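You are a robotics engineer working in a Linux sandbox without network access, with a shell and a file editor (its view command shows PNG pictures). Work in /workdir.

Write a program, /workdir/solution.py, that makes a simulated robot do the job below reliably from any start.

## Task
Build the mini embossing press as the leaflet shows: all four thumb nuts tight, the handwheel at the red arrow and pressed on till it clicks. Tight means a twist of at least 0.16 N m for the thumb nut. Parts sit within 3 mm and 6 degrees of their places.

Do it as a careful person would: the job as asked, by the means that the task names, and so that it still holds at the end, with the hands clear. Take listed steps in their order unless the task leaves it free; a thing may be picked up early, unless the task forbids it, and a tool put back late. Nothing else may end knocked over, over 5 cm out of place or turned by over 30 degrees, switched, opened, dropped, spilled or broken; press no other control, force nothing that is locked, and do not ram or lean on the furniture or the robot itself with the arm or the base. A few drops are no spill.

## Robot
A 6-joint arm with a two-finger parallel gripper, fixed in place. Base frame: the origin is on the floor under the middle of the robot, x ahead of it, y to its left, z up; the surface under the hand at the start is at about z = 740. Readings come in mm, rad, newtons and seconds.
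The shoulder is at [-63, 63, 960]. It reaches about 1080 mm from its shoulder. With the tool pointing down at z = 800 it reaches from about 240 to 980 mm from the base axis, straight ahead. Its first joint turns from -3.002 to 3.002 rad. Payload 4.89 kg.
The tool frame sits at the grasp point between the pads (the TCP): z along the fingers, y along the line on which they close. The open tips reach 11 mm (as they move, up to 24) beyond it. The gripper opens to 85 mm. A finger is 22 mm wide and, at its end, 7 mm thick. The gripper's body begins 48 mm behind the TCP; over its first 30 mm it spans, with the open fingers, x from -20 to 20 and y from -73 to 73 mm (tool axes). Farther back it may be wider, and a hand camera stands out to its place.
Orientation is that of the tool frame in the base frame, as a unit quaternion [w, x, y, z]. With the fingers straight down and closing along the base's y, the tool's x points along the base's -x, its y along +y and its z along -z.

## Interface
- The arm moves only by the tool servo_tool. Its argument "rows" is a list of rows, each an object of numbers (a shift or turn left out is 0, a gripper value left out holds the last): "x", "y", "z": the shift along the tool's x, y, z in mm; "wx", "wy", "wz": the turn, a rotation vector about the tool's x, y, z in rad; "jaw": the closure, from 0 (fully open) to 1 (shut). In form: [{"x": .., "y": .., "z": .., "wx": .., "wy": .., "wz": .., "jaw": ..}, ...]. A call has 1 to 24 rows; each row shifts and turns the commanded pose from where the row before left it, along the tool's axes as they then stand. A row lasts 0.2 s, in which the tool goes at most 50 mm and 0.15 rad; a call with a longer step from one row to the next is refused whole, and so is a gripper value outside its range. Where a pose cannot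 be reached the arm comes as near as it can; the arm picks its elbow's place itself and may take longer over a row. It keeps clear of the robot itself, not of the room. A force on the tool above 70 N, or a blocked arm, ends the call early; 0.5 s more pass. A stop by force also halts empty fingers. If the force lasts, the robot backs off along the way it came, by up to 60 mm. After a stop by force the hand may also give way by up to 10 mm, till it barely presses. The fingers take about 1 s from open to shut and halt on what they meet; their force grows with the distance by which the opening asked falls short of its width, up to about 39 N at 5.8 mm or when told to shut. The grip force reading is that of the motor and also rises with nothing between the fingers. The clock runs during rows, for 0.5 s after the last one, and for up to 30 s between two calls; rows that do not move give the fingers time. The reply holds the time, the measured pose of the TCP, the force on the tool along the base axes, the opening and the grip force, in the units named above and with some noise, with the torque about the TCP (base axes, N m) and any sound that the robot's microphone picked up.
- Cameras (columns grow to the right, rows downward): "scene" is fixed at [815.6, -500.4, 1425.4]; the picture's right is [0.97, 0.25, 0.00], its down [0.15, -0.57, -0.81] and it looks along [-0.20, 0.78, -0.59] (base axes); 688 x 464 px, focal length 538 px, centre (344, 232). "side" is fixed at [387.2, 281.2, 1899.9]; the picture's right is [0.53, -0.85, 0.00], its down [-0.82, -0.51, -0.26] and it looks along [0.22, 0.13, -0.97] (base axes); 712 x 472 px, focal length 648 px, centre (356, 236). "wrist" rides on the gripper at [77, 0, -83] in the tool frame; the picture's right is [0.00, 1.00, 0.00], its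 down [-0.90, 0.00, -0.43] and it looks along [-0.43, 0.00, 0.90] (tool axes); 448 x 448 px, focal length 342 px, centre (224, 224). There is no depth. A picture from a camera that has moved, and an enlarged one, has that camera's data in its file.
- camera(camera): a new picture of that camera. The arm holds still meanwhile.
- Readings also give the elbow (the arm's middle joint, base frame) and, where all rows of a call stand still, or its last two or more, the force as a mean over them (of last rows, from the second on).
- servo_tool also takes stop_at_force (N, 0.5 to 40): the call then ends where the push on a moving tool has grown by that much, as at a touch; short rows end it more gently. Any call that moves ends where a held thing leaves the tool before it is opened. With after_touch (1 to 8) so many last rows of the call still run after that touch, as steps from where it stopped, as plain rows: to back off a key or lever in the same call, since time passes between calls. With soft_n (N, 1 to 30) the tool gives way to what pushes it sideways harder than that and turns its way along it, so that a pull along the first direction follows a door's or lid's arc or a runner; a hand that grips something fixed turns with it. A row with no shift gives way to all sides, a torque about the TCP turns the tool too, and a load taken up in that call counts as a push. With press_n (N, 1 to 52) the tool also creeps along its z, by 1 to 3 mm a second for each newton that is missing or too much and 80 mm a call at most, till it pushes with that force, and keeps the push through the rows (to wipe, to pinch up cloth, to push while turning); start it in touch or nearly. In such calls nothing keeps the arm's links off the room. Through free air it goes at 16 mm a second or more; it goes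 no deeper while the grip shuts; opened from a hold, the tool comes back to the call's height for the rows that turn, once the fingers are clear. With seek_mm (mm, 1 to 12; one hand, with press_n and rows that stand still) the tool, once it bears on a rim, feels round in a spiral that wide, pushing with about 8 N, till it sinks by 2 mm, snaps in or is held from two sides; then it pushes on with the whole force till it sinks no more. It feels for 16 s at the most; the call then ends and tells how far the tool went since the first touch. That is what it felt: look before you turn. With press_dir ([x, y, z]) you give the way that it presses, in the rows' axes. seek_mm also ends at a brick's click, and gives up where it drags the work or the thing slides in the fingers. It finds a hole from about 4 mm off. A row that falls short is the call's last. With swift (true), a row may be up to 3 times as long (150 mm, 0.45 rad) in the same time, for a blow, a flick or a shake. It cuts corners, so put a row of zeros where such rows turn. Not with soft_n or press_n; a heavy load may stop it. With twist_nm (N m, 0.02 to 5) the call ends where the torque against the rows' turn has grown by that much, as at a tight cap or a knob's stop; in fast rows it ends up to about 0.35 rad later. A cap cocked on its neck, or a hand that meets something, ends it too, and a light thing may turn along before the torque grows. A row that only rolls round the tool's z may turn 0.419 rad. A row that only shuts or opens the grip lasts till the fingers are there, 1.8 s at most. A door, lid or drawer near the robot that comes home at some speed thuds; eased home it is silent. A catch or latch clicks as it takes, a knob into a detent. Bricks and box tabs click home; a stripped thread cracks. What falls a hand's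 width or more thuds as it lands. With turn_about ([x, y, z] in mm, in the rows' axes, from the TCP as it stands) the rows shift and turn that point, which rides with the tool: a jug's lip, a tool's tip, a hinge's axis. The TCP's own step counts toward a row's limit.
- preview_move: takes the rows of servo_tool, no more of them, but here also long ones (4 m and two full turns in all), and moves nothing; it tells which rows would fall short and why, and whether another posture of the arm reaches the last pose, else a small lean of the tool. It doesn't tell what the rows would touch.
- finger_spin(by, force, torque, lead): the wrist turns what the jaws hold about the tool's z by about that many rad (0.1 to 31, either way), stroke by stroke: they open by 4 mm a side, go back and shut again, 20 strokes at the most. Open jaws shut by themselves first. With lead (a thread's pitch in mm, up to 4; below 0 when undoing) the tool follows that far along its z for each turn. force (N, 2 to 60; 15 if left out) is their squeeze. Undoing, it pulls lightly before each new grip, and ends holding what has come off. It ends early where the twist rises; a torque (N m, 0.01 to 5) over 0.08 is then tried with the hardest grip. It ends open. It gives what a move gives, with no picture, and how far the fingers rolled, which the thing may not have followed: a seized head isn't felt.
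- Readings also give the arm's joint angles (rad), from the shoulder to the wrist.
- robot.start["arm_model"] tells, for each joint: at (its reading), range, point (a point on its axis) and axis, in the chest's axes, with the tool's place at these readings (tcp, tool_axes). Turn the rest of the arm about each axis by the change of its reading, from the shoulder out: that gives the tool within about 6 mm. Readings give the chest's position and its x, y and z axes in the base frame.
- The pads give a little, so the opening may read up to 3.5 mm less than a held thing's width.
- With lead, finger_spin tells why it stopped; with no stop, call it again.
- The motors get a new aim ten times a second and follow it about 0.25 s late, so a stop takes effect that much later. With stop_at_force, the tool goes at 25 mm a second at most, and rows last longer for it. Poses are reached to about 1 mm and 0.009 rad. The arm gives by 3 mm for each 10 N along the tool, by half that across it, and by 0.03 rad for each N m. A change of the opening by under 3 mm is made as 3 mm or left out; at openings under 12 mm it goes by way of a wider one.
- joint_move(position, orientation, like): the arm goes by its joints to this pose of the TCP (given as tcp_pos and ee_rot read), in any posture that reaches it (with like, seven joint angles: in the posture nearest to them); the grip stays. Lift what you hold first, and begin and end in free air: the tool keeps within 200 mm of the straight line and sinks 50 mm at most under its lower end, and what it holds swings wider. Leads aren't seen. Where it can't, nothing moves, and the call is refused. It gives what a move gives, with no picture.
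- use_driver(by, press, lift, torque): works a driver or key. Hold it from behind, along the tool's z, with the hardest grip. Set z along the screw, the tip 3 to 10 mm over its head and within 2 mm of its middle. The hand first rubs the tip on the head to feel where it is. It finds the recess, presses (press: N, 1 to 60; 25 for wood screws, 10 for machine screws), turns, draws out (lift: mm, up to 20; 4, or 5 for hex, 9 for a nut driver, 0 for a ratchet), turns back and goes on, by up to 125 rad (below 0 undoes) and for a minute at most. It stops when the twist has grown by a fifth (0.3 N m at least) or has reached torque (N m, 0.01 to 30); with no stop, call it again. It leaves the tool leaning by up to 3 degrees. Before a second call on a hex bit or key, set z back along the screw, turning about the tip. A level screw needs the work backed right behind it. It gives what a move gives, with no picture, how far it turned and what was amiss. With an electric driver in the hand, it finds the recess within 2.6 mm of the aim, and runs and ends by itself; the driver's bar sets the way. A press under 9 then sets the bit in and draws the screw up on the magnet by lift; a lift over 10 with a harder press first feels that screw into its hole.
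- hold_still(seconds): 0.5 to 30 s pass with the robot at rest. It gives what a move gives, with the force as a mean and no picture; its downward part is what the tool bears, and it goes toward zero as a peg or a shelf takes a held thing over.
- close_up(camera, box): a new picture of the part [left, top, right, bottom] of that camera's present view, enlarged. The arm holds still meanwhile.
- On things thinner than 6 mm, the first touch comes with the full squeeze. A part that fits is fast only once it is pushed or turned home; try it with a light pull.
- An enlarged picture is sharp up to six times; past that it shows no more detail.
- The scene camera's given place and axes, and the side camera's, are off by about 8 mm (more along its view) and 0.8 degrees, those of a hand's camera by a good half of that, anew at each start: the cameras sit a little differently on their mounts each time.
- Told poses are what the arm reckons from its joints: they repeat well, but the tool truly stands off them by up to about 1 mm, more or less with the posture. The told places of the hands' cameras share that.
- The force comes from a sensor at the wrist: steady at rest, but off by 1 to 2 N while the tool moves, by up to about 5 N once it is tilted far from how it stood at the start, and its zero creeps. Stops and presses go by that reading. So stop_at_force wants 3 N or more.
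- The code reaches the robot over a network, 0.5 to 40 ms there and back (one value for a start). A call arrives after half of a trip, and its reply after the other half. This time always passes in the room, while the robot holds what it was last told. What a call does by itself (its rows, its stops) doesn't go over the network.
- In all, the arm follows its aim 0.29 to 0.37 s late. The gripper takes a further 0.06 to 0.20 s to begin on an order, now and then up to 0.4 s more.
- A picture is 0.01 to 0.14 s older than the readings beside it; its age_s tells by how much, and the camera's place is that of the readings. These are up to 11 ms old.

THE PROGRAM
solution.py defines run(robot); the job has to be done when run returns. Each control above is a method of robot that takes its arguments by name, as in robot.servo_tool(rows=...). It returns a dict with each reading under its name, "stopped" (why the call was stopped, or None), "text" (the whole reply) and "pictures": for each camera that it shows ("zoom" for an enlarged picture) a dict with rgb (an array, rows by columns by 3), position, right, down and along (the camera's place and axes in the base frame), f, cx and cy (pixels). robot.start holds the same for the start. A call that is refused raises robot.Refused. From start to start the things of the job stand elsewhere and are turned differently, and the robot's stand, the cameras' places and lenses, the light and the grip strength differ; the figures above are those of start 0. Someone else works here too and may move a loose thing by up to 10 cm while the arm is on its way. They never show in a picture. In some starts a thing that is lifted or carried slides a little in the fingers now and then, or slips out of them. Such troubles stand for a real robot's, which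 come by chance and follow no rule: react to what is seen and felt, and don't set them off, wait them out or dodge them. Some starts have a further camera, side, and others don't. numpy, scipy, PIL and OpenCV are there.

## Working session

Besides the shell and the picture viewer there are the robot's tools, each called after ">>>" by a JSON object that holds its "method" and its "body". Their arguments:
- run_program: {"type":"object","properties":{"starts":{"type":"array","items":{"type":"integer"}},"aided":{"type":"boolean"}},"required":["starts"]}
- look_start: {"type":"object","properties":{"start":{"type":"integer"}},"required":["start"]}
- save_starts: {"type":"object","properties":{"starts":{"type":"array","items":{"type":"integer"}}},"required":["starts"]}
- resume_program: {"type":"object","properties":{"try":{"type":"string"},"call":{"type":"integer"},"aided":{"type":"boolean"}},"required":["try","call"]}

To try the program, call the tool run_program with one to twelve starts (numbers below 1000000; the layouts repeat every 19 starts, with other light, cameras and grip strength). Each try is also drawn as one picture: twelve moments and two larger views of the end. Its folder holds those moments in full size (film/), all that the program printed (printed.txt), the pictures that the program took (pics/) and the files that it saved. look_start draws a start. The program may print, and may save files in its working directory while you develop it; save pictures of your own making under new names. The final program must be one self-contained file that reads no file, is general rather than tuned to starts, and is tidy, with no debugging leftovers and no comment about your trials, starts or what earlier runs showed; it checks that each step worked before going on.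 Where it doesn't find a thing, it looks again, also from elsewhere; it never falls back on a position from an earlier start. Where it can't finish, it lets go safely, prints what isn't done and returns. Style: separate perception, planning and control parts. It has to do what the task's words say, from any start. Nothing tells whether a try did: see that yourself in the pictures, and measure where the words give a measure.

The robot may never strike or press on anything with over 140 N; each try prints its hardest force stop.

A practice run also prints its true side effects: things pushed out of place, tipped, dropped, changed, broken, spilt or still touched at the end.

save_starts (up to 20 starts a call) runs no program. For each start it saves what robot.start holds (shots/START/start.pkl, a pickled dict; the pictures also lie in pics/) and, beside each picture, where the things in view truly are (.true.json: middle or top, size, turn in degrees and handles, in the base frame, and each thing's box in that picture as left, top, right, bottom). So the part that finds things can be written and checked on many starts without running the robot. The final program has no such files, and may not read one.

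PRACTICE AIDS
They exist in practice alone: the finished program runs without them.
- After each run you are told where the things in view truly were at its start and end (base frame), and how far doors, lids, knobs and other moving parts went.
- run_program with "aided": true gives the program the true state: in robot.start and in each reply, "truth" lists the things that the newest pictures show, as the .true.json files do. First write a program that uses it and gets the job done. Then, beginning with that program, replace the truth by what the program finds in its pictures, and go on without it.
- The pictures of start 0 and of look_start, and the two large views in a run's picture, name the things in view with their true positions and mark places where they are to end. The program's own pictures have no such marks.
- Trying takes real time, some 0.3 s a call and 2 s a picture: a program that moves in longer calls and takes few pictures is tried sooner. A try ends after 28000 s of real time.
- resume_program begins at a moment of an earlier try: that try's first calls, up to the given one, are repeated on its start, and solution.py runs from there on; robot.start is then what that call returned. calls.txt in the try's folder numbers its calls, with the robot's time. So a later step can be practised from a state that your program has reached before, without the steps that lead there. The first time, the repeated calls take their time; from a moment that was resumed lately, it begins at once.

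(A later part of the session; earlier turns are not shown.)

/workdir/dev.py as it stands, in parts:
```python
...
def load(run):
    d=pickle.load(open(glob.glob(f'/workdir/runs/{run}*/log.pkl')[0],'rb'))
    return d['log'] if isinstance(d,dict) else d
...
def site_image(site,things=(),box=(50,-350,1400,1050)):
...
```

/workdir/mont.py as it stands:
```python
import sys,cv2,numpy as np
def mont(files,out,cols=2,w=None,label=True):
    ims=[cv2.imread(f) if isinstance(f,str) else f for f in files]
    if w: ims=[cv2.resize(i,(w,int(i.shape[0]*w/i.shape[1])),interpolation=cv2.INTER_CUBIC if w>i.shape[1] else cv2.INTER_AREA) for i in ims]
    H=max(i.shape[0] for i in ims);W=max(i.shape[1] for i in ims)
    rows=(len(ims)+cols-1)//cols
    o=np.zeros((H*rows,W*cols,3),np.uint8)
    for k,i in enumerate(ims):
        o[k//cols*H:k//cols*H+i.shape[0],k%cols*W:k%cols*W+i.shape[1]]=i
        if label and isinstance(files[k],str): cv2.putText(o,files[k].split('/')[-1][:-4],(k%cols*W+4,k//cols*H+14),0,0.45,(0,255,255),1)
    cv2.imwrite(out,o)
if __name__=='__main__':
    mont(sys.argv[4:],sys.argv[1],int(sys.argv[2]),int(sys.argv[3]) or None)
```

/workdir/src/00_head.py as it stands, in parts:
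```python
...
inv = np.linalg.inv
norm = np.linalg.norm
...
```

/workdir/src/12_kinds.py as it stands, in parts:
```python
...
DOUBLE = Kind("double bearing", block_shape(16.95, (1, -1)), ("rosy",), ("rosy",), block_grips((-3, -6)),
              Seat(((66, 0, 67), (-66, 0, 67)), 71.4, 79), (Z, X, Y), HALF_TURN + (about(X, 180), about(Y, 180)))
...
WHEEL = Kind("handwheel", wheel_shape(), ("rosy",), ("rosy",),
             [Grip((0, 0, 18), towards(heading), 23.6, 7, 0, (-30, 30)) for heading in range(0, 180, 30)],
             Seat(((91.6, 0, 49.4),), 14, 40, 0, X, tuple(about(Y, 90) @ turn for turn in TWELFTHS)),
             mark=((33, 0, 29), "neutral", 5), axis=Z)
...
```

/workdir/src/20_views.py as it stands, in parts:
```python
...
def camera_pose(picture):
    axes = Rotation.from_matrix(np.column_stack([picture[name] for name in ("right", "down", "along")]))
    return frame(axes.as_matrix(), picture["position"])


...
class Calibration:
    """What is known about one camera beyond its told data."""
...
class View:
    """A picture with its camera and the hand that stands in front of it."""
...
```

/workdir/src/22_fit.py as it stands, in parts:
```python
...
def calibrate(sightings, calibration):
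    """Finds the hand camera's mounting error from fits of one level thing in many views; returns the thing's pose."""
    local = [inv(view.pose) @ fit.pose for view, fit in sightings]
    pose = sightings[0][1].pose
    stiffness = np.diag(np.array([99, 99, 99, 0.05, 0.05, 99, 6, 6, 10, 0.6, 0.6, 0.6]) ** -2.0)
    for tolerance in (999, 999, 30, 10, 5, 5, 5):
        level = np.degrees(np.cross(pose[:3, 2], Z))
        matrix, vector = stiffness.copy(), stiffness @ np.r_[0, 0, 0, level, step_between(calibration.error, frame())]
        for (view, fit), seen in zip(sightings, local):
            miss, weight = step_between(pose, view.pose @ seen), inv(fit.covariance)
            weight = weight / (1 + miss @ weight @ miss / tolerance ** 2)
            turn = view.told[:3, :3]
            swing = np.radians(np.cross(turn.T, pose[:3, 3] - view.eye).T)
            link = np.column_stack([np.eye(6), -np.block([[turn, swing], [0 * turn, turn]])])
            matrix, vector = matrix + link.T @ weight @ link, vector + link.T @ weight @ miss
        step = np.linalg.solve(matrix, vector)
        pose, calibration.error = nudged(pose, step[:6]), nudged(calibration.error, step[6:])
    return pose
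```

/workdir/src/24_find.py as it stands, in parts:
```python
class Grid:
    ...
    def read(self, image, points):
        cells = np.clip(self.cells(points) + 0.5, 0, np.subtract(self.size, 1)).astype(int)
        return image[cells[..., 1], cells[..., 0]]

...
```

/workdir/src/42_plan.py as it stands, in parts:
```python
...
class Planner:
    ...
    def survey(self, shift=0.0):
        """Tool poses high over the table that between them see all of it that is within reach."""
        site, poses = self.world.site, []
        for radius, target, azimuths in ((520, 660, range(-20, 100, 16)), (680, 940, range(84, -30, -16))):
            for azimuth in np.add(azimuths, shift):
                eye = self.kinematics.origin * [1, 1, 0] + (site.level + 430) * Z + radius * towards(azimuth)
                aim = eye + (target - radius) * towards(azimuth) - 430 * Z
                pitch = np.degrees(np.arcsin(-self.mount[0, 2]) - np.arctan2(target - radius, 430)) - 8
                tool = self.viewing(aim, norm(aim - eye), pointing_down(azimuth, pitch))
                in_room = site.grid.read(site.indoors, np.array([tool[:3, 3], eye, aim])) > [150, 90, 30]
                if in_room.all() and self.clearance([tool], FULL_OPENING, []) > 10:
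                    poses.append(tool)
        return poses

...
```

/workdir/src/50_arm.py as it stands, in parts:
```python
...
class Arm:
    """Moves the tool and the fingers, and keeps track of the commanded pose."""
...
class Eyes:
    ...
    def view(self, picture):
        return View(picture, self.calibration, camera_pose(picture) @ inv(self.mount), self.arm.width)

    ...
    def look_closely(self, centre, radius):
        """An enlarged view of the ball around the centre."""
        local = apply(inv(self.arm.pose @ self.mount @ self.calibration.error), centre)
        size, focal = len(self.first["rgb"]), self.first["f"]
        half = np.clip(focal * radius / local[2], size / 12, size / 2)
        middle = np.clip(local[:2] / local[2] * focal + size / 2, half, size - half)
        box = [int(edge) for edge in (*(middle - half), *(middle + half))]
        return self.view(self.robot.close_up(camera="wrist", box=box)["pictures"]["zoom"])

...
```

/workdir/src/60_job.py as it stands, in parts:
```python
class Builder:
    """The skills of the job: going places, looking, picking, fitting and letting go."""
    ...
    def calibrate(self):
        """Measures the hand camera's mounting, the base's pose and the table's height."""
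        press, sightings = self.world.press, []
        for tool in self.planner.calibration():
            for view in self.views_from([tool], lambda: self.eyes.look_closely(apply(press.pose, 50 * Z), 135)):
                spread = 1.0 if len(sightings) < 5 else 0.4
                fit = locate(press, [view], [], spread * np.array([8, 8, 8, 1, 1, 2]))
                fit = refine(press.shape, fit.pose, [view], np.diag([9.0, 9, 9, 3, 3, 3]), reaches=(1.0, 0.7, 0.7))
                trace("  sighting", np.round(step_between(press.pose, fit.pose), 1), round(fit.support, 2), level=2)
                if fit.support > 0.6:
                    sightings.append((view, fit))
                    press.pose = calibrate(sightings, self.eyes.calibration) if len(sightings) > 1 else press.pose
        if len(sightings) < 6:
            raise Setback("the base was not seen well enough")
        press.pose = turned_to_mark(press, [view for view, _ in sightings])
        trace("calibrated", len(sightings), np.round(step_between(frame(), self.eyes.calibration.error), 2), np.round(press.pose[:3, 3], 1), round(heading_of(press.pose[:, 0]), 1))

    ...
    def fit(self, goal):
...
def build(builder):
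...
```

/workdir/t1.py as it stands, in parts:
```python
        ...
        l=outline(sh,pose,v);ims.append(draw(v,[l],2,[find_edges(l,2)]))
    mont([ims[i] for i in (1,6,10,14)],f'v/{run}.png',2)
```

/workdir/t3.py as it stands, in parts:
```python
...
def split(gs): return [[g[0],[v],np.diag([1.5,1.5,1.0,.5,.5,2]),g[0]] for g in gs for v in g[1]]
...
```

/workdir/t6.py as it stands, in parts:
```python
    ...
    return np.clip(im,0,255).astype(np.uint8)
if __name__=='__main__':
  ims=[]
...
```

>>> {"method": "run_program", "body": {"starts": [2,9]}}

```text
start 2: the program ran to its end; ended at 59 s after 45 calls; force stops 0; side effects: none; picture: runs/018_start2/film.png
truly, at the start (base frame, mm): press base middle [758.0, 346.0, 801.0], turned -119.0 degrees; foot bearing middle [492.0, 334.0, 765.0], turned 164.0 degrees; foot bearing middle [616.0, 469.0, 765.0], turned 60.0 degrees; double bearing middle [367.0, 356.0, 765.0], turned 96.0 degrees; double bearing middle [528.0, 488.0, 765.0], turned -45.0 degrees; bearing cap middle [451.0, 468.0, 757.0], turned -52.0 degrees; bearing cap middle [441.0, 576.0, 757.0], turned -136.0 degrees; long drive roller middle [774.0, -25.0, 763.0], turned 45.0 degrees; short idle roller middle [803.0, 26.0, 763.0], turned 45.0 degrees; feed table middle [891.0, 198.0, 779.0], turned -45.0 degrees; feed table middle [1026.0, 112.0, 779.0], turned -172.0 degrees; handle plate middle [827.0, 106.0, 776.0], turned -45.0 degrees; thumb nut middle [328.0, 455.0, 755.0], turned -135.0 degrees; thumb nut middle [356.0, 523.0, 755.0], turned -17.0 degrees; thumb nut middle [404.0, 548.0, 755.0], turned 103.0 degrees; thumb nut middle [557.0, 660.0, 747.0], turned 80.0 degrees
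truly, at the end (base frame, mm): press base middle [758.0, 346.0, 801.0], turned -119.0 degrees; foot bearing middle [492.0, 334.0, 765.0], turned 164.0 degrees; foot bearing middle [616.0, 469.0, 765.0], turned 60.0 degrees; double bearing middle [367.0, 356.0, 765.0], turned 96.0 degrees; double bearing middle [528.0, 488.0, 765.0], turned -45.0 degrees; bearing cap middle [451.0, 468.0, 757.0], turned -52.0 degrees; bearing cap middle [441.0, 576.0, 757.0], turned -136.0 degrees; long drive roller middle [774.0, -25.0, 763.0], turned 45.0 degrees; short idle roller middle [803.0, 26.0, 763.0], turned 45.0 degrees; feed table middle [891.0, 198.0, 779.0], turned -45.0 degrees; feed table middle [1026.0, 112.0, 779.0], turned -172.0 degrees; handle plate middle [827.0, 106.0, 776.0], turned -45.0 degrees; thumb nut middle [328.0, 455.0, 755.0], turned -135.0 degrees; thumb nut middle [356.0, 523.0, 755.0], turned -17.0 degrees; thumb nut middle [404.0, 548.0, 755.0], turned 103.0 degrees; thumb nut middle [557.0, 660.0, 747.0], turned 80.0 degrees
[45] calibrated 8 [-20.8  -18.54  14.16   0.45   1.    -1.37] [756.5 339.6 729.1] -118.9
[45] found 9 missing ['long drive roller', 'feed table', 'double bearing', 'short idle roller', 'handle plate', 'thumb nut', 'handwheel']
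The press is built.
real s 50 cpu 28 calls 45 pictures 22

start 9: the program ran to its end; ended at 54 s after 38 calls; force stops 0; side effects: none; picture: runs/018_start9/film.png
truly, at the start (base frame, mm): press base middle [762.0, 565.0, 801.0], turned -40.0 degrees; foot bearing middle [433.0, 534.0, 765.0], turned -34.0 degrees; foot bearing middle [642.0, 735.0, 757.0], turned 55.0 degrees; double bearing middle [431.0, 604.0, 765.0], turned -45.0 degrees; double bearing middle [556.0, 864.0, 757.0], turned 8.0 degrees; bearing cap middle [401.0, 653.0, 757.0], turned 98.0 degrees; bearing cap middle [485.0, 742.0, 757.0], turned -45.0 degrees; long drive roller middle [750.0, 190.0, 763.0], turned 45.0 degrees; short idle roller middle [780.0, 241.0, 763.0], turned 45.0 degrees; feed table middle [869.0, 413.0, 779.0], turned -45.0 degrees; feed table middle [1033.0, 320.0, 777.0], turned -157.0 degrees; handle plate middle [805.0, 321.0, 776.0], turned -45.0 degrees; thumb nut middle [273.0, 642.0, 749.0], turned -174.0 degrees; thumb nut middle [373.0, 713.0, 755.0], turned -135.0 degrees; thumb nut middle [420.0, 745.0, 755.0], turned 163.0 degrees; thumb nut middle [464.0, 803.0, 755.0], turned -135.0 degrees
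truly, at the end (base frame, mm): press base middle [762.0, 565.0, 801.0], turned -40.0 degrees; foot bearing middle [433.0, 534.0, 765.0], turned -34.0 degrees; foot bearing middle [642.0, 735.0, 757.0], turned 55.0 degrees; double bearing middle [431.0, 604.0, 765.0], turned -45.0 degrees; double bearing middle [556.0, 864.0, 757.0], turned 8.0 degrees; bearing cap middle [401.0, 653.0, 757.0], turned 98.0 degrees; bearing cap middle [485.0, 742.0, 757.0], turned -45.0 degrees; long drive roller middle [750.0, 190.0, 763.0], turned 45.0 degrees; short idle roller middle [780.0, 241.0, 763.0], turned 45.0 degrees; feed table middle [869.0, 413.0, 779.0], turned -45.0 degrees; feed table middle [1033.0, 320.0, 777.0], turned -157.0 degrees; handle plate middle [805.0, 321.0, 776.0], turned -45.0 degrees; thumb nut middle [273.0, 642.0, 749.0], turned -174.0 degrees; thumb nut middle [373.0, 713.0, 755.0], turned -135.0 degrees; thumb nut middle [420.0, 745.0, 755.0], turned 163.0 degrees; thumb nut middle [464.0, 803.0, 755.0], turned -135.0 degrees
[38] calibrated 9 [  1.11  27.65 -29.59   0.2   -0.14   0.6 ] [759.5 565.6 756.3] -41.0
[38] found 7 missing ['foot bearing', 'feed table', 'double bearing', 'short idle roller', 'handle plate', 'thumb nut']
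The press is built.
real s 44 cpu 23 calls 38 pictures 18
```

```bash
cd /workdir; cat >> dev.py <<'E'
class End(BaseException): pass
class Replay:
    """Feeds back the replies of a recorded try."""
    Refused=RuntimeError
    def __init__(self,run,upto=None):
        d=pickle.load(open(glob.glob(f'/workdir/runs/{run}/log.pkl')[0],'rb'));self.start,self.log=d['start'],d['log'];self.i=0;self.upto=upto or len(self.log)
    def reply(self,i):
        r=dict(self.log[i][2]);r['pictures']={k:dict(p,rgb=cv2.imdecode(p['rgb'],1)) for k,p in r['pictures'].items()};return r
    def __getattr__(self,name):
        def call(**kw):
            while self.i<self.upto and self.log[self.i][0]!=name and name in('camera','close_up'): 
                if self.log[self.i][0] in('camera','close_up'): raise End('diverged at %d'%self.i)
                self.owner.arm.reading=self.log[self.i][2];self.i+=1
            if self.i>=self.upto: raise End('end')
            if self.log[self.i][0]!=name:
                return next(r for n,_,r in self.log[:self.i][::-1] if 'tcp_pos' in r)
            self.i+=1;return self.reply(self.i-1)
        return call
    def views(self,cal,idx=None):
        mount=inv(Arm(self).pose)@camera_pose(self.start['pictures']['wrist']);w=self.start['width'];out={}
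        for i,(n,k,r) in enumerate(self.log):
            w=r.get('width',w)
            if r['pictures'] and n in('camera','close_up') and (idx is None or i in idx):
                p=list(self.reply(i)['pictures'].values())[0];out[i]=View(p,cal,camera_pose(p)@inv(mount),w)
        return out
def replay(run,upto=None,level=1):
    global TRACE
    TRACE=level;r=Replay(run,upto);b=Builder(r);r.owner=b
    try: build(b)
    except (End,Setback) as e: print('replay over:',e,r.i)
    return b,r
def bgr(v): return np.clip(v.rgb,0,255).astype(np.uint8)[...,::-1].copy()
E
cat > t13.py <<'E'
from dev import *
import dev
dev.STOP_AFTER='explore'
for run in ('018_start2','018_start9'):
    r=Replay(run);vs=r.views(Calibration());zi=[i for i in vs if r.log[i][0]=='close_up']
    b,r=replay(run,zi[-1]+1,2) if 0 else (None,r)
    mont([bgr(v) for v in vs.values()],f'v/{run}.png',8,240)
dev.Site0=Site
b,r=replay('018_start2',44,2)
E
python t13.py 2>&1 | head -30
```

```text
  guess base [1110.  538.  801.] [-0. -0.  1.] 0.27 -65 18179 634 611
  guess base [767. 348. 799.] [0. 0. 1.] 0.62 1773 56943 3818 3457
  sighting [-16.3  -6.6  -0.6   0.1   0.6   0.1] 0.83
  sighting [-9.5 -8.1 -4.  -0.1  0.5  0.2] 0.87
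  sighting [ 0.2 -0.4  0.  -0.   0.  -0. ] 0.9
  sighting [-1.8 -3.3  1.4  0.2  0.2  0.1] 0.89
  sighting [ 0.1 -6.3 -9.1 -0.2  0.4  0.6] 0.84
  sighting [-1.8 -8.3 -7.1  0.1  0.9  0.7] 0.87
  sighting [ 17.2   1.6 -13.2  -0.5  -0.2   1.2] 0.87
  sighting [17.6  3.3  1.   0.4  0.2  0.5] 0.22
  sighting [ 6.2  0.9 -4.6 -0.6 -0.2 -0.2] 0.2
  sighting [11.9 -1.1 -7.3 -0.7 -0.6  1.5] 0.41
  sighting [-2.   9.7  2.7  0.6 -0.3  1.2] 0.24
replay over: end 44
```

View /workdir/v/018_start2.png

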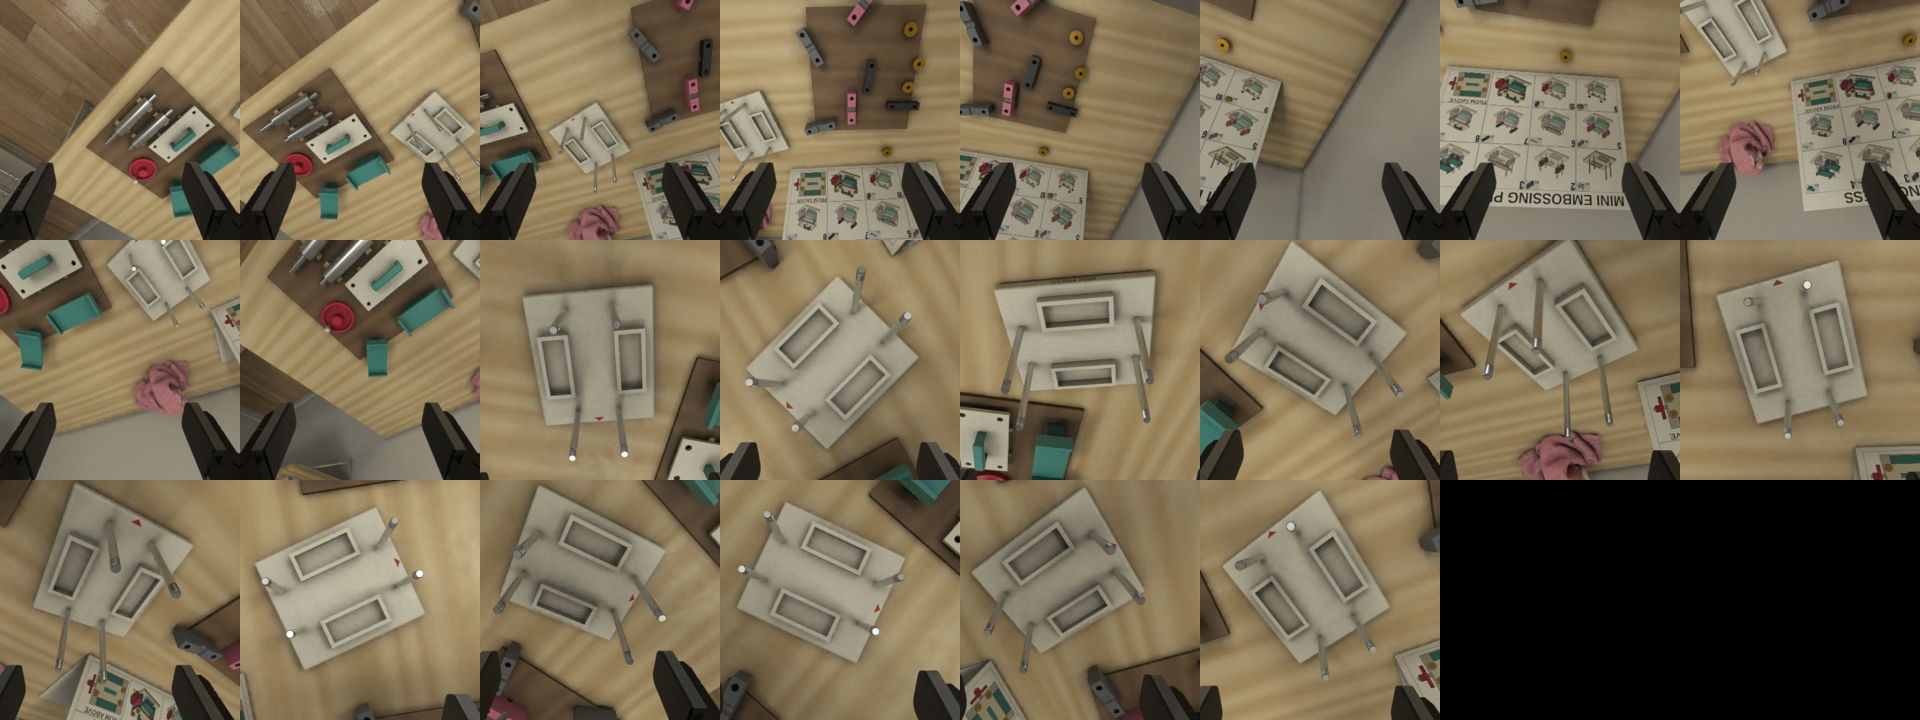

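```bash
cd /workdir; python - <<'E'
s=open('src/22_fit.py').read()
s=s.replace('''    """Finds the hand camera's mounting error from fits of one level thing in many views; returns the thing's pose."""
    local = [inv(view.pose) @ fit.pose for view, fit in sightings]
    pose = sightings[0][1].pose
''','''    """Finds the hand camera's mounting error and a level thing's pose, which it returns.

    A sighting is a view, the thing's pose in that camera's axes, and its covariance.
    """
    pose = sightings[0][0].pose @ sightings[0][1]
''').replace("for (view, fit), seen in zip(sightings, local):","for view, seen, covariance in sightings:").replace("inv(fit.covariance)\n            weight","inv(covariance)\n            weight")
open('src/22_fit.py','w').write(s)
s=open('src/60_job.py').read()
s=s.replace("sightings.append((view, fit))","sightings.append((view, inv(view.pose) @ fit.pose, fit.covariance))").replace("[view for view, _ in sightings]","[view for view, _, _ in sightings]")
s=s.replace("if len(sightings) > 1 else press.pose","").replace("self.eyes.calibration) \n","self.eyes.calibration)\n")
open('src/60_job.py','w').write(s)
s=open('src/42_plan.py').read()
s=s.replace("((520, 660, range(-20, 100, 16)), (680, 940, range(84, -30, -16)))","((500, 620, range(-20, 100, 16)), (660, 850, range(76, -30, -16)))")
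s=s.replace("> [150, 90, 30]","> [150, 90, 0]")
open('src/42_plan.py','w').write(s)
E
cat > t13.py <<'E'
from dev import *
import dev,re
dev.STOP_AFTER='explore'
def truth(n):
    seen={}
    for f in glob.glob(f'shots/{n%19}/pics/*true.json'):
        for t in __import__('json').load(open(f))['things']: seen[t['name'],tuple(t['centre'])]=t
    return list(seen.values())
def compare(w,n):
    T=truth(n)
    for t in w.things:
        k=min(T,key=lambda k:norm(t.centre-k['centre']));d=t.centre-k['centre'];tilt=np.degrees(np.arccos(abs(t.pose[2,2])))
        if t.kind is not WHEEL and (norm(d)>2.5 or t.kind.name not in k['name'] or (abs(tilt-k['tilt'])>5 or t.pose[2,2]<-.5 and t.kind is not DOUBLE) and t.kind.axis is not X):
            print('  ',t.kind.name,np.round(t.centre),t.pose[2,:3],'|',k['name'],np.round(d),k.get('tilt'))
if __name__=='__main__':
  ims=[]
  for run in sys.argv[2:]:
    t0=time.time();b,r=replay(run,None,int(sys.argv[1]));print(run,round(time.time()-t0));compare(b.world,int(run.split('start')[1]));ims.append(site_image(b.world.site,b.world.things))
  mont(ims,'v/a.png',4,480)
E
python t13.py 1 018_start2 018_start9
```

```text
replay over: diverged at 22 22
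018_start2 1
replay over: diverged at 21 21
018_start9 1
```

```bash
cd /workdir && ls && wc -l src/* && cat build.py && cat src/00_head.py src/10_shapes.py
```

```text
B.npy
__pycache__
build.py
collect.py
dev.py
dims.py
he0.npy
meas.py
mont.py
old
pics
pr.sh
runs
shots
showlog.py
solution.py
src
start0
t1.py
t10.py
t11.py
t12.py
t13.py
t2.py
t3.py
t4.py
t5.py
t6.py
t7.py
t8.py
t9.py
tail_dev.py
v
xl2.py
xlib.py
    76 src/00_head.py
   266 src/10_shapes.py
   100 src/12_kinds.py
   176 src/20_views.py
   133 src/22_fit.py
   210 src/24_find.py
   123 src/26_world.py
    61 src/40_kin.py
   331 src/42_plan.py
   116 src/50_arm.py
   398 src/60_job.py
  1990 total
import glob,sys,re
parts=[open(f).read().strip('\n') for f in sorted(glob.glob('/workdir/src/[0-9]*.py'))]
text='\n\n\n'.join(parts)+'\n'
if 'final' in sys.argv:
    text=re.sub(r'\n\n\ndef trace\(.*?print\(\*words\)','',text,flags=re.S)
    text='\n'.join(l for l in text.split('\n') if not l.lstrip().startswith('trace('))
else:
    text+=open('/workdir/tail_dev.py').read()+''.join(a+'\n' for a in sys.argv[1:])
compile(text,'solution.py','exec')
open('/workdir/solution.py','w').write(text);print(len(text.split('\n')),'lines')
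"""Builds the mini embossing press as its leaflet shows.

Parts of this file: models, perception, planning, control, and the job itself.
Lengths are in mm, angles in degrees unless named otherwise, poses are 4x4 matrices.
"""
import functools
import itertools
from dataclasses import dataclass, field

import cv2
import numpy as np
from scipy import ndimage
from scipy.spatial.transform import Rotation

X, Y, Z = AXES = np.eye(3)
inv = np.linalg.inv
norm = np.linalg.norm


def unit(vectors):
    return vectors / np.maximum(norm(vectors, axis=-1, keepdims=True), 1e-9)


def frame(turn=AXES, place=(0, 0, 0)):
    pose = np.eye(4)
    pose[:3, :3], pose[:3, 3] = turn, place
    return pose


def about(axis, degrees):
    return Rotation.from_rotvec(np.radians(degrees) * np.asarray(axis, float)).as_matrix()


def turn_of(matrix):
    """The rotation vector of a rotation or pose, in degrees."""
    return np.degrees(Rotation.from_matrix(matrix[:3, :3]).as_rotvec())


def heading_of(vector):
    return np.degrees(np.arctan2(vector[1], vector[0]))


def towards(heading):
    return about(Z, heading)[:, 0]


def apply(pose, points):
    return np.asarray(points, float) @ pose[:3, :3].T + pose[:3, 3]


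def shifted(pose, by):
    return frame(pose[:3, :3], pose[:3, 3] + by)


def nudged(pose, step):
    """The pose shifted by step[:3] and turned about its own origin by step[3:], in outer axes."""
    return frame(Rotation.from_rotvec(np.radians(step[3:])).as_matrix() @ pose[:3, :3], pose[:3, 3] + step[:3])


def step_between(start, end):
    """The step that nudges one pose to another."""
    return np.r_[end[:3, 3] - start[:3, 3], turn_of(end[:3, :3] @ start[:3, :3].T)]


def pointing_down(heading, pitch=0.0):
    """Tool axes with the camera behind the heading; a positive pitch raises the camera."""
    return about(Z, heading) @ np.diag([-1.0, 1.0, -1.0]) @ about(Y, pitch)


class Setback(Exception):
    """A step did not work; it may be tried again after a new look."""


def trace(*words, level=1):
    if globals().get("TRACE", 0) >= level:
        print(*words)
# ======================================================================================
# Models
# ======================================================================================

class Shape:
    """A rigid thing as convex bodies, with samples along the edges that show in a picture.

    An edge sample has a centre, a tangent, a rounding radius and the normals of the two faces
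    that meet there. The side of a rod counts as four fully rounded edges.
    """

    def __init__(self, spacing=3.0):
        self.spacing = spacing
        self.bodies, self.corners, self.samples = [], [], []

    def edge(self, centres, tangents, first, second, length, radius=0.0):
        columns = [np.broadcast_to(v, centres.shape) for v in (centres, tangents, first, second)]
        self.samples.append(np.column_stack(columns + [np.full((len(centres), 2), (radius, length / len(centres)))]))

    def line(self, start, end, first, second, radius=0.0):
        start, run = np.array(start, float), np.subtract(end, start)
        count = max(2, int(norm(run) / self.spacing + 0.37))
        self.edge(start + np.outer((np.arange(count) + 0.5) / count, run), run / norm(run), first, second,
                  norm(run), radius)

    def arc(self, centre, axis, radius, hole=False, span=(0, 360), rounding=0.0):
        """The round edge of a face with this normal; its angles start from the next axis."""
        first = np.roll(np.abs(axis), 1)
        length = radius * np.radians(span[1] - span[0])
        count = max(int((span[1] - span[0]) / 18), int(length / self.spacing + 0.37))
        angles = np.radians(span[0] + (span[1] - span[0]) * (np.arange(count) + 0.5) / count)
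        outward = np.outer(np.cos(angles), first) + np.outer(np.sin(angles), np.roll(first, 1))
        side = -outward if hole else outward
        self.edge(centre + radius * outward - rounding * (side + axis), np.cross(axis, outward), axis, side,
                  length, rounding)

    def polygon(self, corners, normal, hole=False):
        """The straight edges around a face, or around a hole in it."""
        corners = np.array(corners, float)
        for start, end in zip(corners, np.roll(corners, 1, axis=0)):
            side = np.cross(end - start, normal) / norm(end - start)
            side *= np.sign(side @ (start - corners.mean(0))) * (-1 if hole else 1)
            self.line(start, end, normal, side)

    def body(self, normals, corners, rounding=0.0):
        self.corners.append(np.array(corners, float))
        self.bodies.append(np.column_stack([normals, 0.3 * rounding - (self.corners[-1] @ normals.T).max(0)]))

    def box(self, xs, ys, zs, rounding=0.0, edges=True, solid=True):
        limits = np.sort([xs, ys, zs], axis=1)
        if solid:
            self.body(np.r_[AXES, -AXES], list(itertools.product(*limits)), rounding)
        centre, half = limits.mean(1), np.ptp(limits, axis=1) / 2 - rounding
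        for k, a, b in itertools.product(range(3 if edges else 0), (-1, 1), (-1, 1)):
            first, second = a * AXES[k - 1], b * AXES[k - 2]
            middle, along = centre + (first + second) * half, AXES[k] * half
            self.line(middle - along, middle + along, first, second, rounding)

    def prism(self, axis, ends, section):
        """A body without edges along one of the axes, with this convex section in the two next axes."""
        section = cv2.convexHull(np.array(section, np.float32))[:, 0] @ [np.roll(axis, 1), np.roll(axis, 2)]
        normals = unit(np.cross(section - np.roll(section, 1, axis=0), axis))
        self.body(np.r_[normals, [axis, -axis]], [corner + end * axis for end in ends for corner in section])

    def rod(self, centre, axis, radius, ends, rounding=0.0, edges=True, solid=True):
        first = np.roll(axis, 1)
        ring = np.array([about(axis, 30 * k) @ first for k in range(12)])
        ends = [centre + axis * end for end in sorted(ends)]
        if solid:
            self.body(np.r_[ring @ about(axis, 15), [axis, -axis]], [end + radius * r for end in ends for r in ring],
                      rounding)
        if edges:
            self.arc(ends[0], -axis, radius, rounding=rounding)
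            self.arc(ends[1], axis, radius, rounding=rounding)
            for k in range(0, 12, 3):
                self.line(ends[0] + rounding * axis, ends[1] - rounding * axis, ring[k], ring[k - 3], radius)

    def finish(self):
        self.samples = np.concatenate(self.samples or [np.zeros((0, 14))])
        self.solid = Solid(self.bodies)
        self.hull = np.concatenate(self.corners)
        self.middle = (self.hull.min(0) + self.hull.max(0)) / 2
        self.radius = norm(self.hull - self.middle, axis=1).max()
        return self

    def carrying(self, other, pose):
        """This shape with the bodies of another on it, which hide its edges but add none."""
        shape = Shape()
        shape.samples, shape.bodies = [self.samples], self.bodies + other.solid.moved(pose)
        shape.corners = self.corners + [apply(pose, corners) for corners in other.corners]
        return shape.finish()

    def skin(self):
        """Points all over the surface; they lie closer together on small bodies."""
        points = list(self.corners)
        for planes, corners in zip(self.bodies, self.corners):
            low, high = corners.min(0), corners.max(0)
            spacing = np.clip(np.sort(high - low)[1] / 5, 4, 12)
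            grid = np.array(list(itertools.product(*map(np.linspace, low, high, ((high - low) / spacing + 2).astype(int)))))
            grid = grid[abs((grid @ planes[:, :3].T + planes[:, 3]).max(1)) < 0.6 * spacing]
            for _ in range(3):
                heights = grid @ planes[:, :3].T + planes[:, 3]
                grid = grid - heights.max(1)[:, None] * planes[heights.argmax(1), :3]
            points.append(grid)
        points = np.concatenate(points)
        return points[self.solid.distance(points) > -1]


class Solid:
    """A union of convex bodies, each a set of planes with outward normals."""

    def __init__(self, bodies):
        self.bodies = list(bodies)
        self.planes = np.concatenate(self.bodies).astype(np.float32)
        self.starts = np.cumsum([0] + [len(planes) for planes in self.bodies[:-1]])

    def moved(self, pose, grown=0.0):
        return [planes @ inv(pose) - [0, 0, 0, grown] for planes in self.bodies]

    def heights(self, points):
        return self.planes[:, :3] @ np.asarray(points, np.float32).T + self.planes[:, 3:]

    def distance(self, points):
        """A lower bound on each point's distance; negative inside."""
        return np.maximum.reduceat(self.heights(points), self.starts).min(0)

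    def holds(self, points):
        return self.distance(points) < 0

    def hides(self, points, eye):
        """Whether a body lies between each point and the eye."""
        here, there = self.heights(points), self.heights([eye])
        with np.errstate(divide="ignore", invalid="ignore"):
            crossing = here / (here - there)
        enter = np.where(here > 0, np.where(there > 0, 2, crossing), 0)
        leave = np.where((there > 0) & (here <= 0), crossing, 1)
        return (np.maximum.reduceat(enter, self.starts) < np.minimum.reduceat(leave, self.starts)).any(0)


POSTS = np.array([(x, y, 0) for x in (-66, 66) for y in (-27, 27)], float)
D = dict(bx=85, by=75, bz=16, br=3.0, sy=45, sox=40.05, soy=18.05, six=35.3, siy=13.3, sz=28, pr=3.93, pz=107, tr=3.0, tz=121.35, px=66, py=27,
         ax0=77.0, ax1=83, aw=7, az=16.05, thr=3.9, thz=119,
         kx=8.87, ky=37.85, kh=4.77, kn=6.6, kp=27, kz=16.95, cz=9, knz=0.0,
         rr=15, rx=55, jr=5.8, jx=75.6, lx=91.6, sr=4.7, sx=105.6, ro=0.6,
         fx=35, fy=13, fz=41, tx=54, ty=25.95, tt=48, ex=48, ez=61, to=0.8, ey=25.95,
         lpx=78, lpy=40, lpz=6, lph=4.75, hx=33.5, hy=7.8, hz0=28, hz1=37.3, ho=3, hlx=25, hly=6,
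         nr=13.55, nz0=-3.55, nz1=7.5, nc=7.9, nh=4.22, ncz=-7.5,
         wr=40.1, wz=11, wi=34, ww=3.5, whr=11.8, whz=25, wp=33, wpr=5.9, wpz=32, wo=1, who=0)


def base_shape():
    shape = Shape()
    shape.box((-D["bx"], D["bx"]), (-D["by"], D["by"]), (0, D["bz"]), D["br"])
    shape.samples = [edge for edge in shape.samples if edge[:, 2].max() > 8]
    for y in (-D["sy"], D["sy"]):
        shape.box((-D["sox"], D["sox"]), (y - D["soy"], y + D["soy"]), (D["bz"], D["sz"]), solid=False)
        for side in (-1, 1):
            shape.box((side * D["six"], side * D["sox"]), (y - D["soy"], y + D["soy"]), (D["bz"], D["sz"]), edges=False)
            shape.box((-D["six"], D["six"]), (y + side * D["siy"], y + side * D["soy"]), (D["bz"], D["sz"]), edges=False)
        shape.polygon([(a * D["six"], y + b * D["siy"], D["sz"]) for a, b in ((1, 1), (-1, 1), (-1, -1), (1, -1))], Z, True)
    for post in POSTS / [66, 27, 1] * [D["px"], D["py"], 0]:
        shape.rod(post, Z, D["pr"], (D["bz"], D["thz"]))
        shape.rod(post, Z, D["tr"], (D["thz"], D["tz"]))
    shape.polygon([(D["ax0"], -D["aw"], D["az"]), (D["ax0"], D["aw"], D["az"]), (D["ax1"], 0, D["az"])], Z, True)
    return shape.finish()


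def block_shape(half, notches):
    """A bearing block of this half height, notched on top (1) or beneath (-1)."""
    shape = Shape(2.5)
    kx, ky, kn = D["kx"], D["ky"], D["kn"]
    shape.box((-kx, kx), (-ky, ky), (-half, half), edges=False)
    for a, b in itertools.product((-1, 1), repeat=2):
        shape.line((a * kx, b * ky, -half), (a * kx, b * ky, half), a * X, b * Y)
        shape.line((-kx, a * ky, b * half), (kx, a * ky, b * half), a * Y, b * Z)
        shape.arc((0, a * D["kp"], b * half), b * Z, D["kh"], hole=True)
        for end in (-1, 1):
            shape.line((a * kx, end * kn * (b in notches), b * half), (a * kx, end * ky, b * half), a * X, b * Z)
        if b in notches:
            shape.line((-kx, a * kn, b * half), (kx, a * kn, b * half), -a * Y, b * Z)
            shape.arc((a * kx, 0, b * (half + D["knz"])), a * X, kn, hole=True, span=(90 + 90 * b, 270 + 90 * b))
    return shape.finish()


def roller_shape(long):
    shape = Shape()
    shape.rod(0, X, D["rr"], (-D["rx"], D["rx"]), D["ro"])
    shape.rod(0, X, D["jr"], (-D["jx"], -D["rx"]))
    shape.rod(0, X, D["jr"], (D["rx"], D["lx"] if long else D["jx"]))
    if long:
        shape.rod(0, X, D["sr"], (D["lx"], D["sx"]))
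    return shape.finish()


def feed_shape():
    shape = Shape()
    shape.box((-D["fx"], D["fx"]), (-D["fy"], D["fy"]), (0, D["fz"]), D["to"])
    shape.box((-D["ex"] - 2, D["ex"] + 2), (-D["ty"], D["ty"]), (D["fz"], D["tt"]), D["to"])
    for side in (-1, 1):
        shape.box((side * D["ex"], side * D["tx"]), (-D["ey"], D["ey"]), (D["fz"], D["ez"]), D["to"])
    return shape.finish()


def plate_shape():
    shape = Shape()
    shape.box((-D["lpx"], D["lpx"]), (-D["lpy"], D["lpy"]), (0, D["lpz"]))
    shape.samples = [edge for edge in shape.samples if edge[:, 2].min() > 5]
    for post in POSTS:
        shape.arc(post + D["lpz"] * Z, Z, D["lph"], hole=True)
    shape.box((-D["hx"], D["hx"]), (-D["hy"], D["hy"]), (D["hz0"], D["hz1"]), D["ho"])
    for side in (-1, 1):
        shape.box((side * D["hlx"], side * D["hx"]), (-D["hly"], D["hly"]), (D["lpz"], D["hz0"]), edges=False)
    return shape.finish()


def nut_shape():
    shape = Shape(1.7)
    shape.rod(0, Z, D["nr"], (D["nz0"], D["nz1"]), edges=False)
    for height, normal in ((D["nz0"], -Z), (D["nz1"], Z)):
        shape.polygon([D["nr"] * towards(30 * k) + height * Z for k in range(12)], normal)
    for k in range(12):
        corner = (D["nr"] - 0.1) * towards(30 * k)
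        shape.line(corner + D["nz0"] * Z, corner + D["nz1"] * Z, towards(30 * k - 15), towards(30 * k + 15), 0.1)
    shape.rod(0, Z, D["nc"], (D["ncz"], D["nz0"]))
    shape.arc(D["nz1"] * Z, Z, D["nh"], hole=True)
    shape.arc(D["ncz"] * Z, -Z, D["nh"], hole=True)
    return shape.finish()


def wheel_shape():
    shape = Shape()
    shape.rod(0, Z, D["wr"], (0, D["wz"]), D["wo"], solid=False)
    shape.rod(0, Z, D["wr"] - 1, (0, D["ww"]), edges=False)
    for heading in range(0, 360, 30):
        shape.prism(Z, (0, D["wz"] - 0.3), [r * towards(heading + k)[:2] for r in (D["wi"] + 1.3, D["wr"] - 0.3) for k in (0, 30)])
    shape.arc(D["wz"] * Z, Z, D["wi"], hole=True)
    shape.rod(0, Z, D["whr"], (D["ww"], D["whz"]), D["who"])
    shape.rod(D["wp"] * X, Z, D["wpr"], (D["wz"], D["wpz"]), 1.0)
    return shape.finish()


FULL_OPENING = 85.2


def tip_reach(width):
    """How far the finger tips stand beyond the TCP at this opening."""
    return np.sqrt(57.15 ** 2 - (width / 2 - 4.9) ** 2) - 32.55


@functools.lru_cache(maxsize=64)
def hand_shape(width):
    """The gripper with its camera, in the tool frame."""
    shape, tip, half = Shape(), tip_reach(width), width / 2
    widest = 61 + 0.28 * half
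    for side in ([1, 1], [-1, 1]):
        shape.prism(X, (-11, 11), np.multiply(side, [(half, tip), (half + 7, tip), (half + 8, tip - 38), (half, tip - 38)]))
        shape.prism(X, (-8, 8), np.multiply(side, [(half + 6, tip - 3), (half + 14, tip - 7), (half + 15, tip - 38), (half + 6, tip - 38)]))
        shape.prism(X, (-13.5, 13.5), np.multiply(side, [(half + 1, tip - 36), (half + 17, tip - 36), (half + 32, tip - 54),
                                           (widest, -72), (widest, -98), (30, -98), (half + 1, tip - 54)]))
        shape.prism(X, (-19.5, 19.5), np.multiply(side, [(half + 2, tip - 47), (half + 8, tip - 44), (half + 15, tip - 50), (21, -88), (7, -82)]))
    shape.box((-20, 20), (-42, 42), (-92, -48), edges=False)
    shape.rod(0, Z, 39, (-175, -72), edges=False)
    shape.box((-56, -30), (-18, 18), (-122, -78), edges=False)
    shape.box((30, 101), (-15, 15), (-120, -75), edges=False)
    return shape.finish()
```

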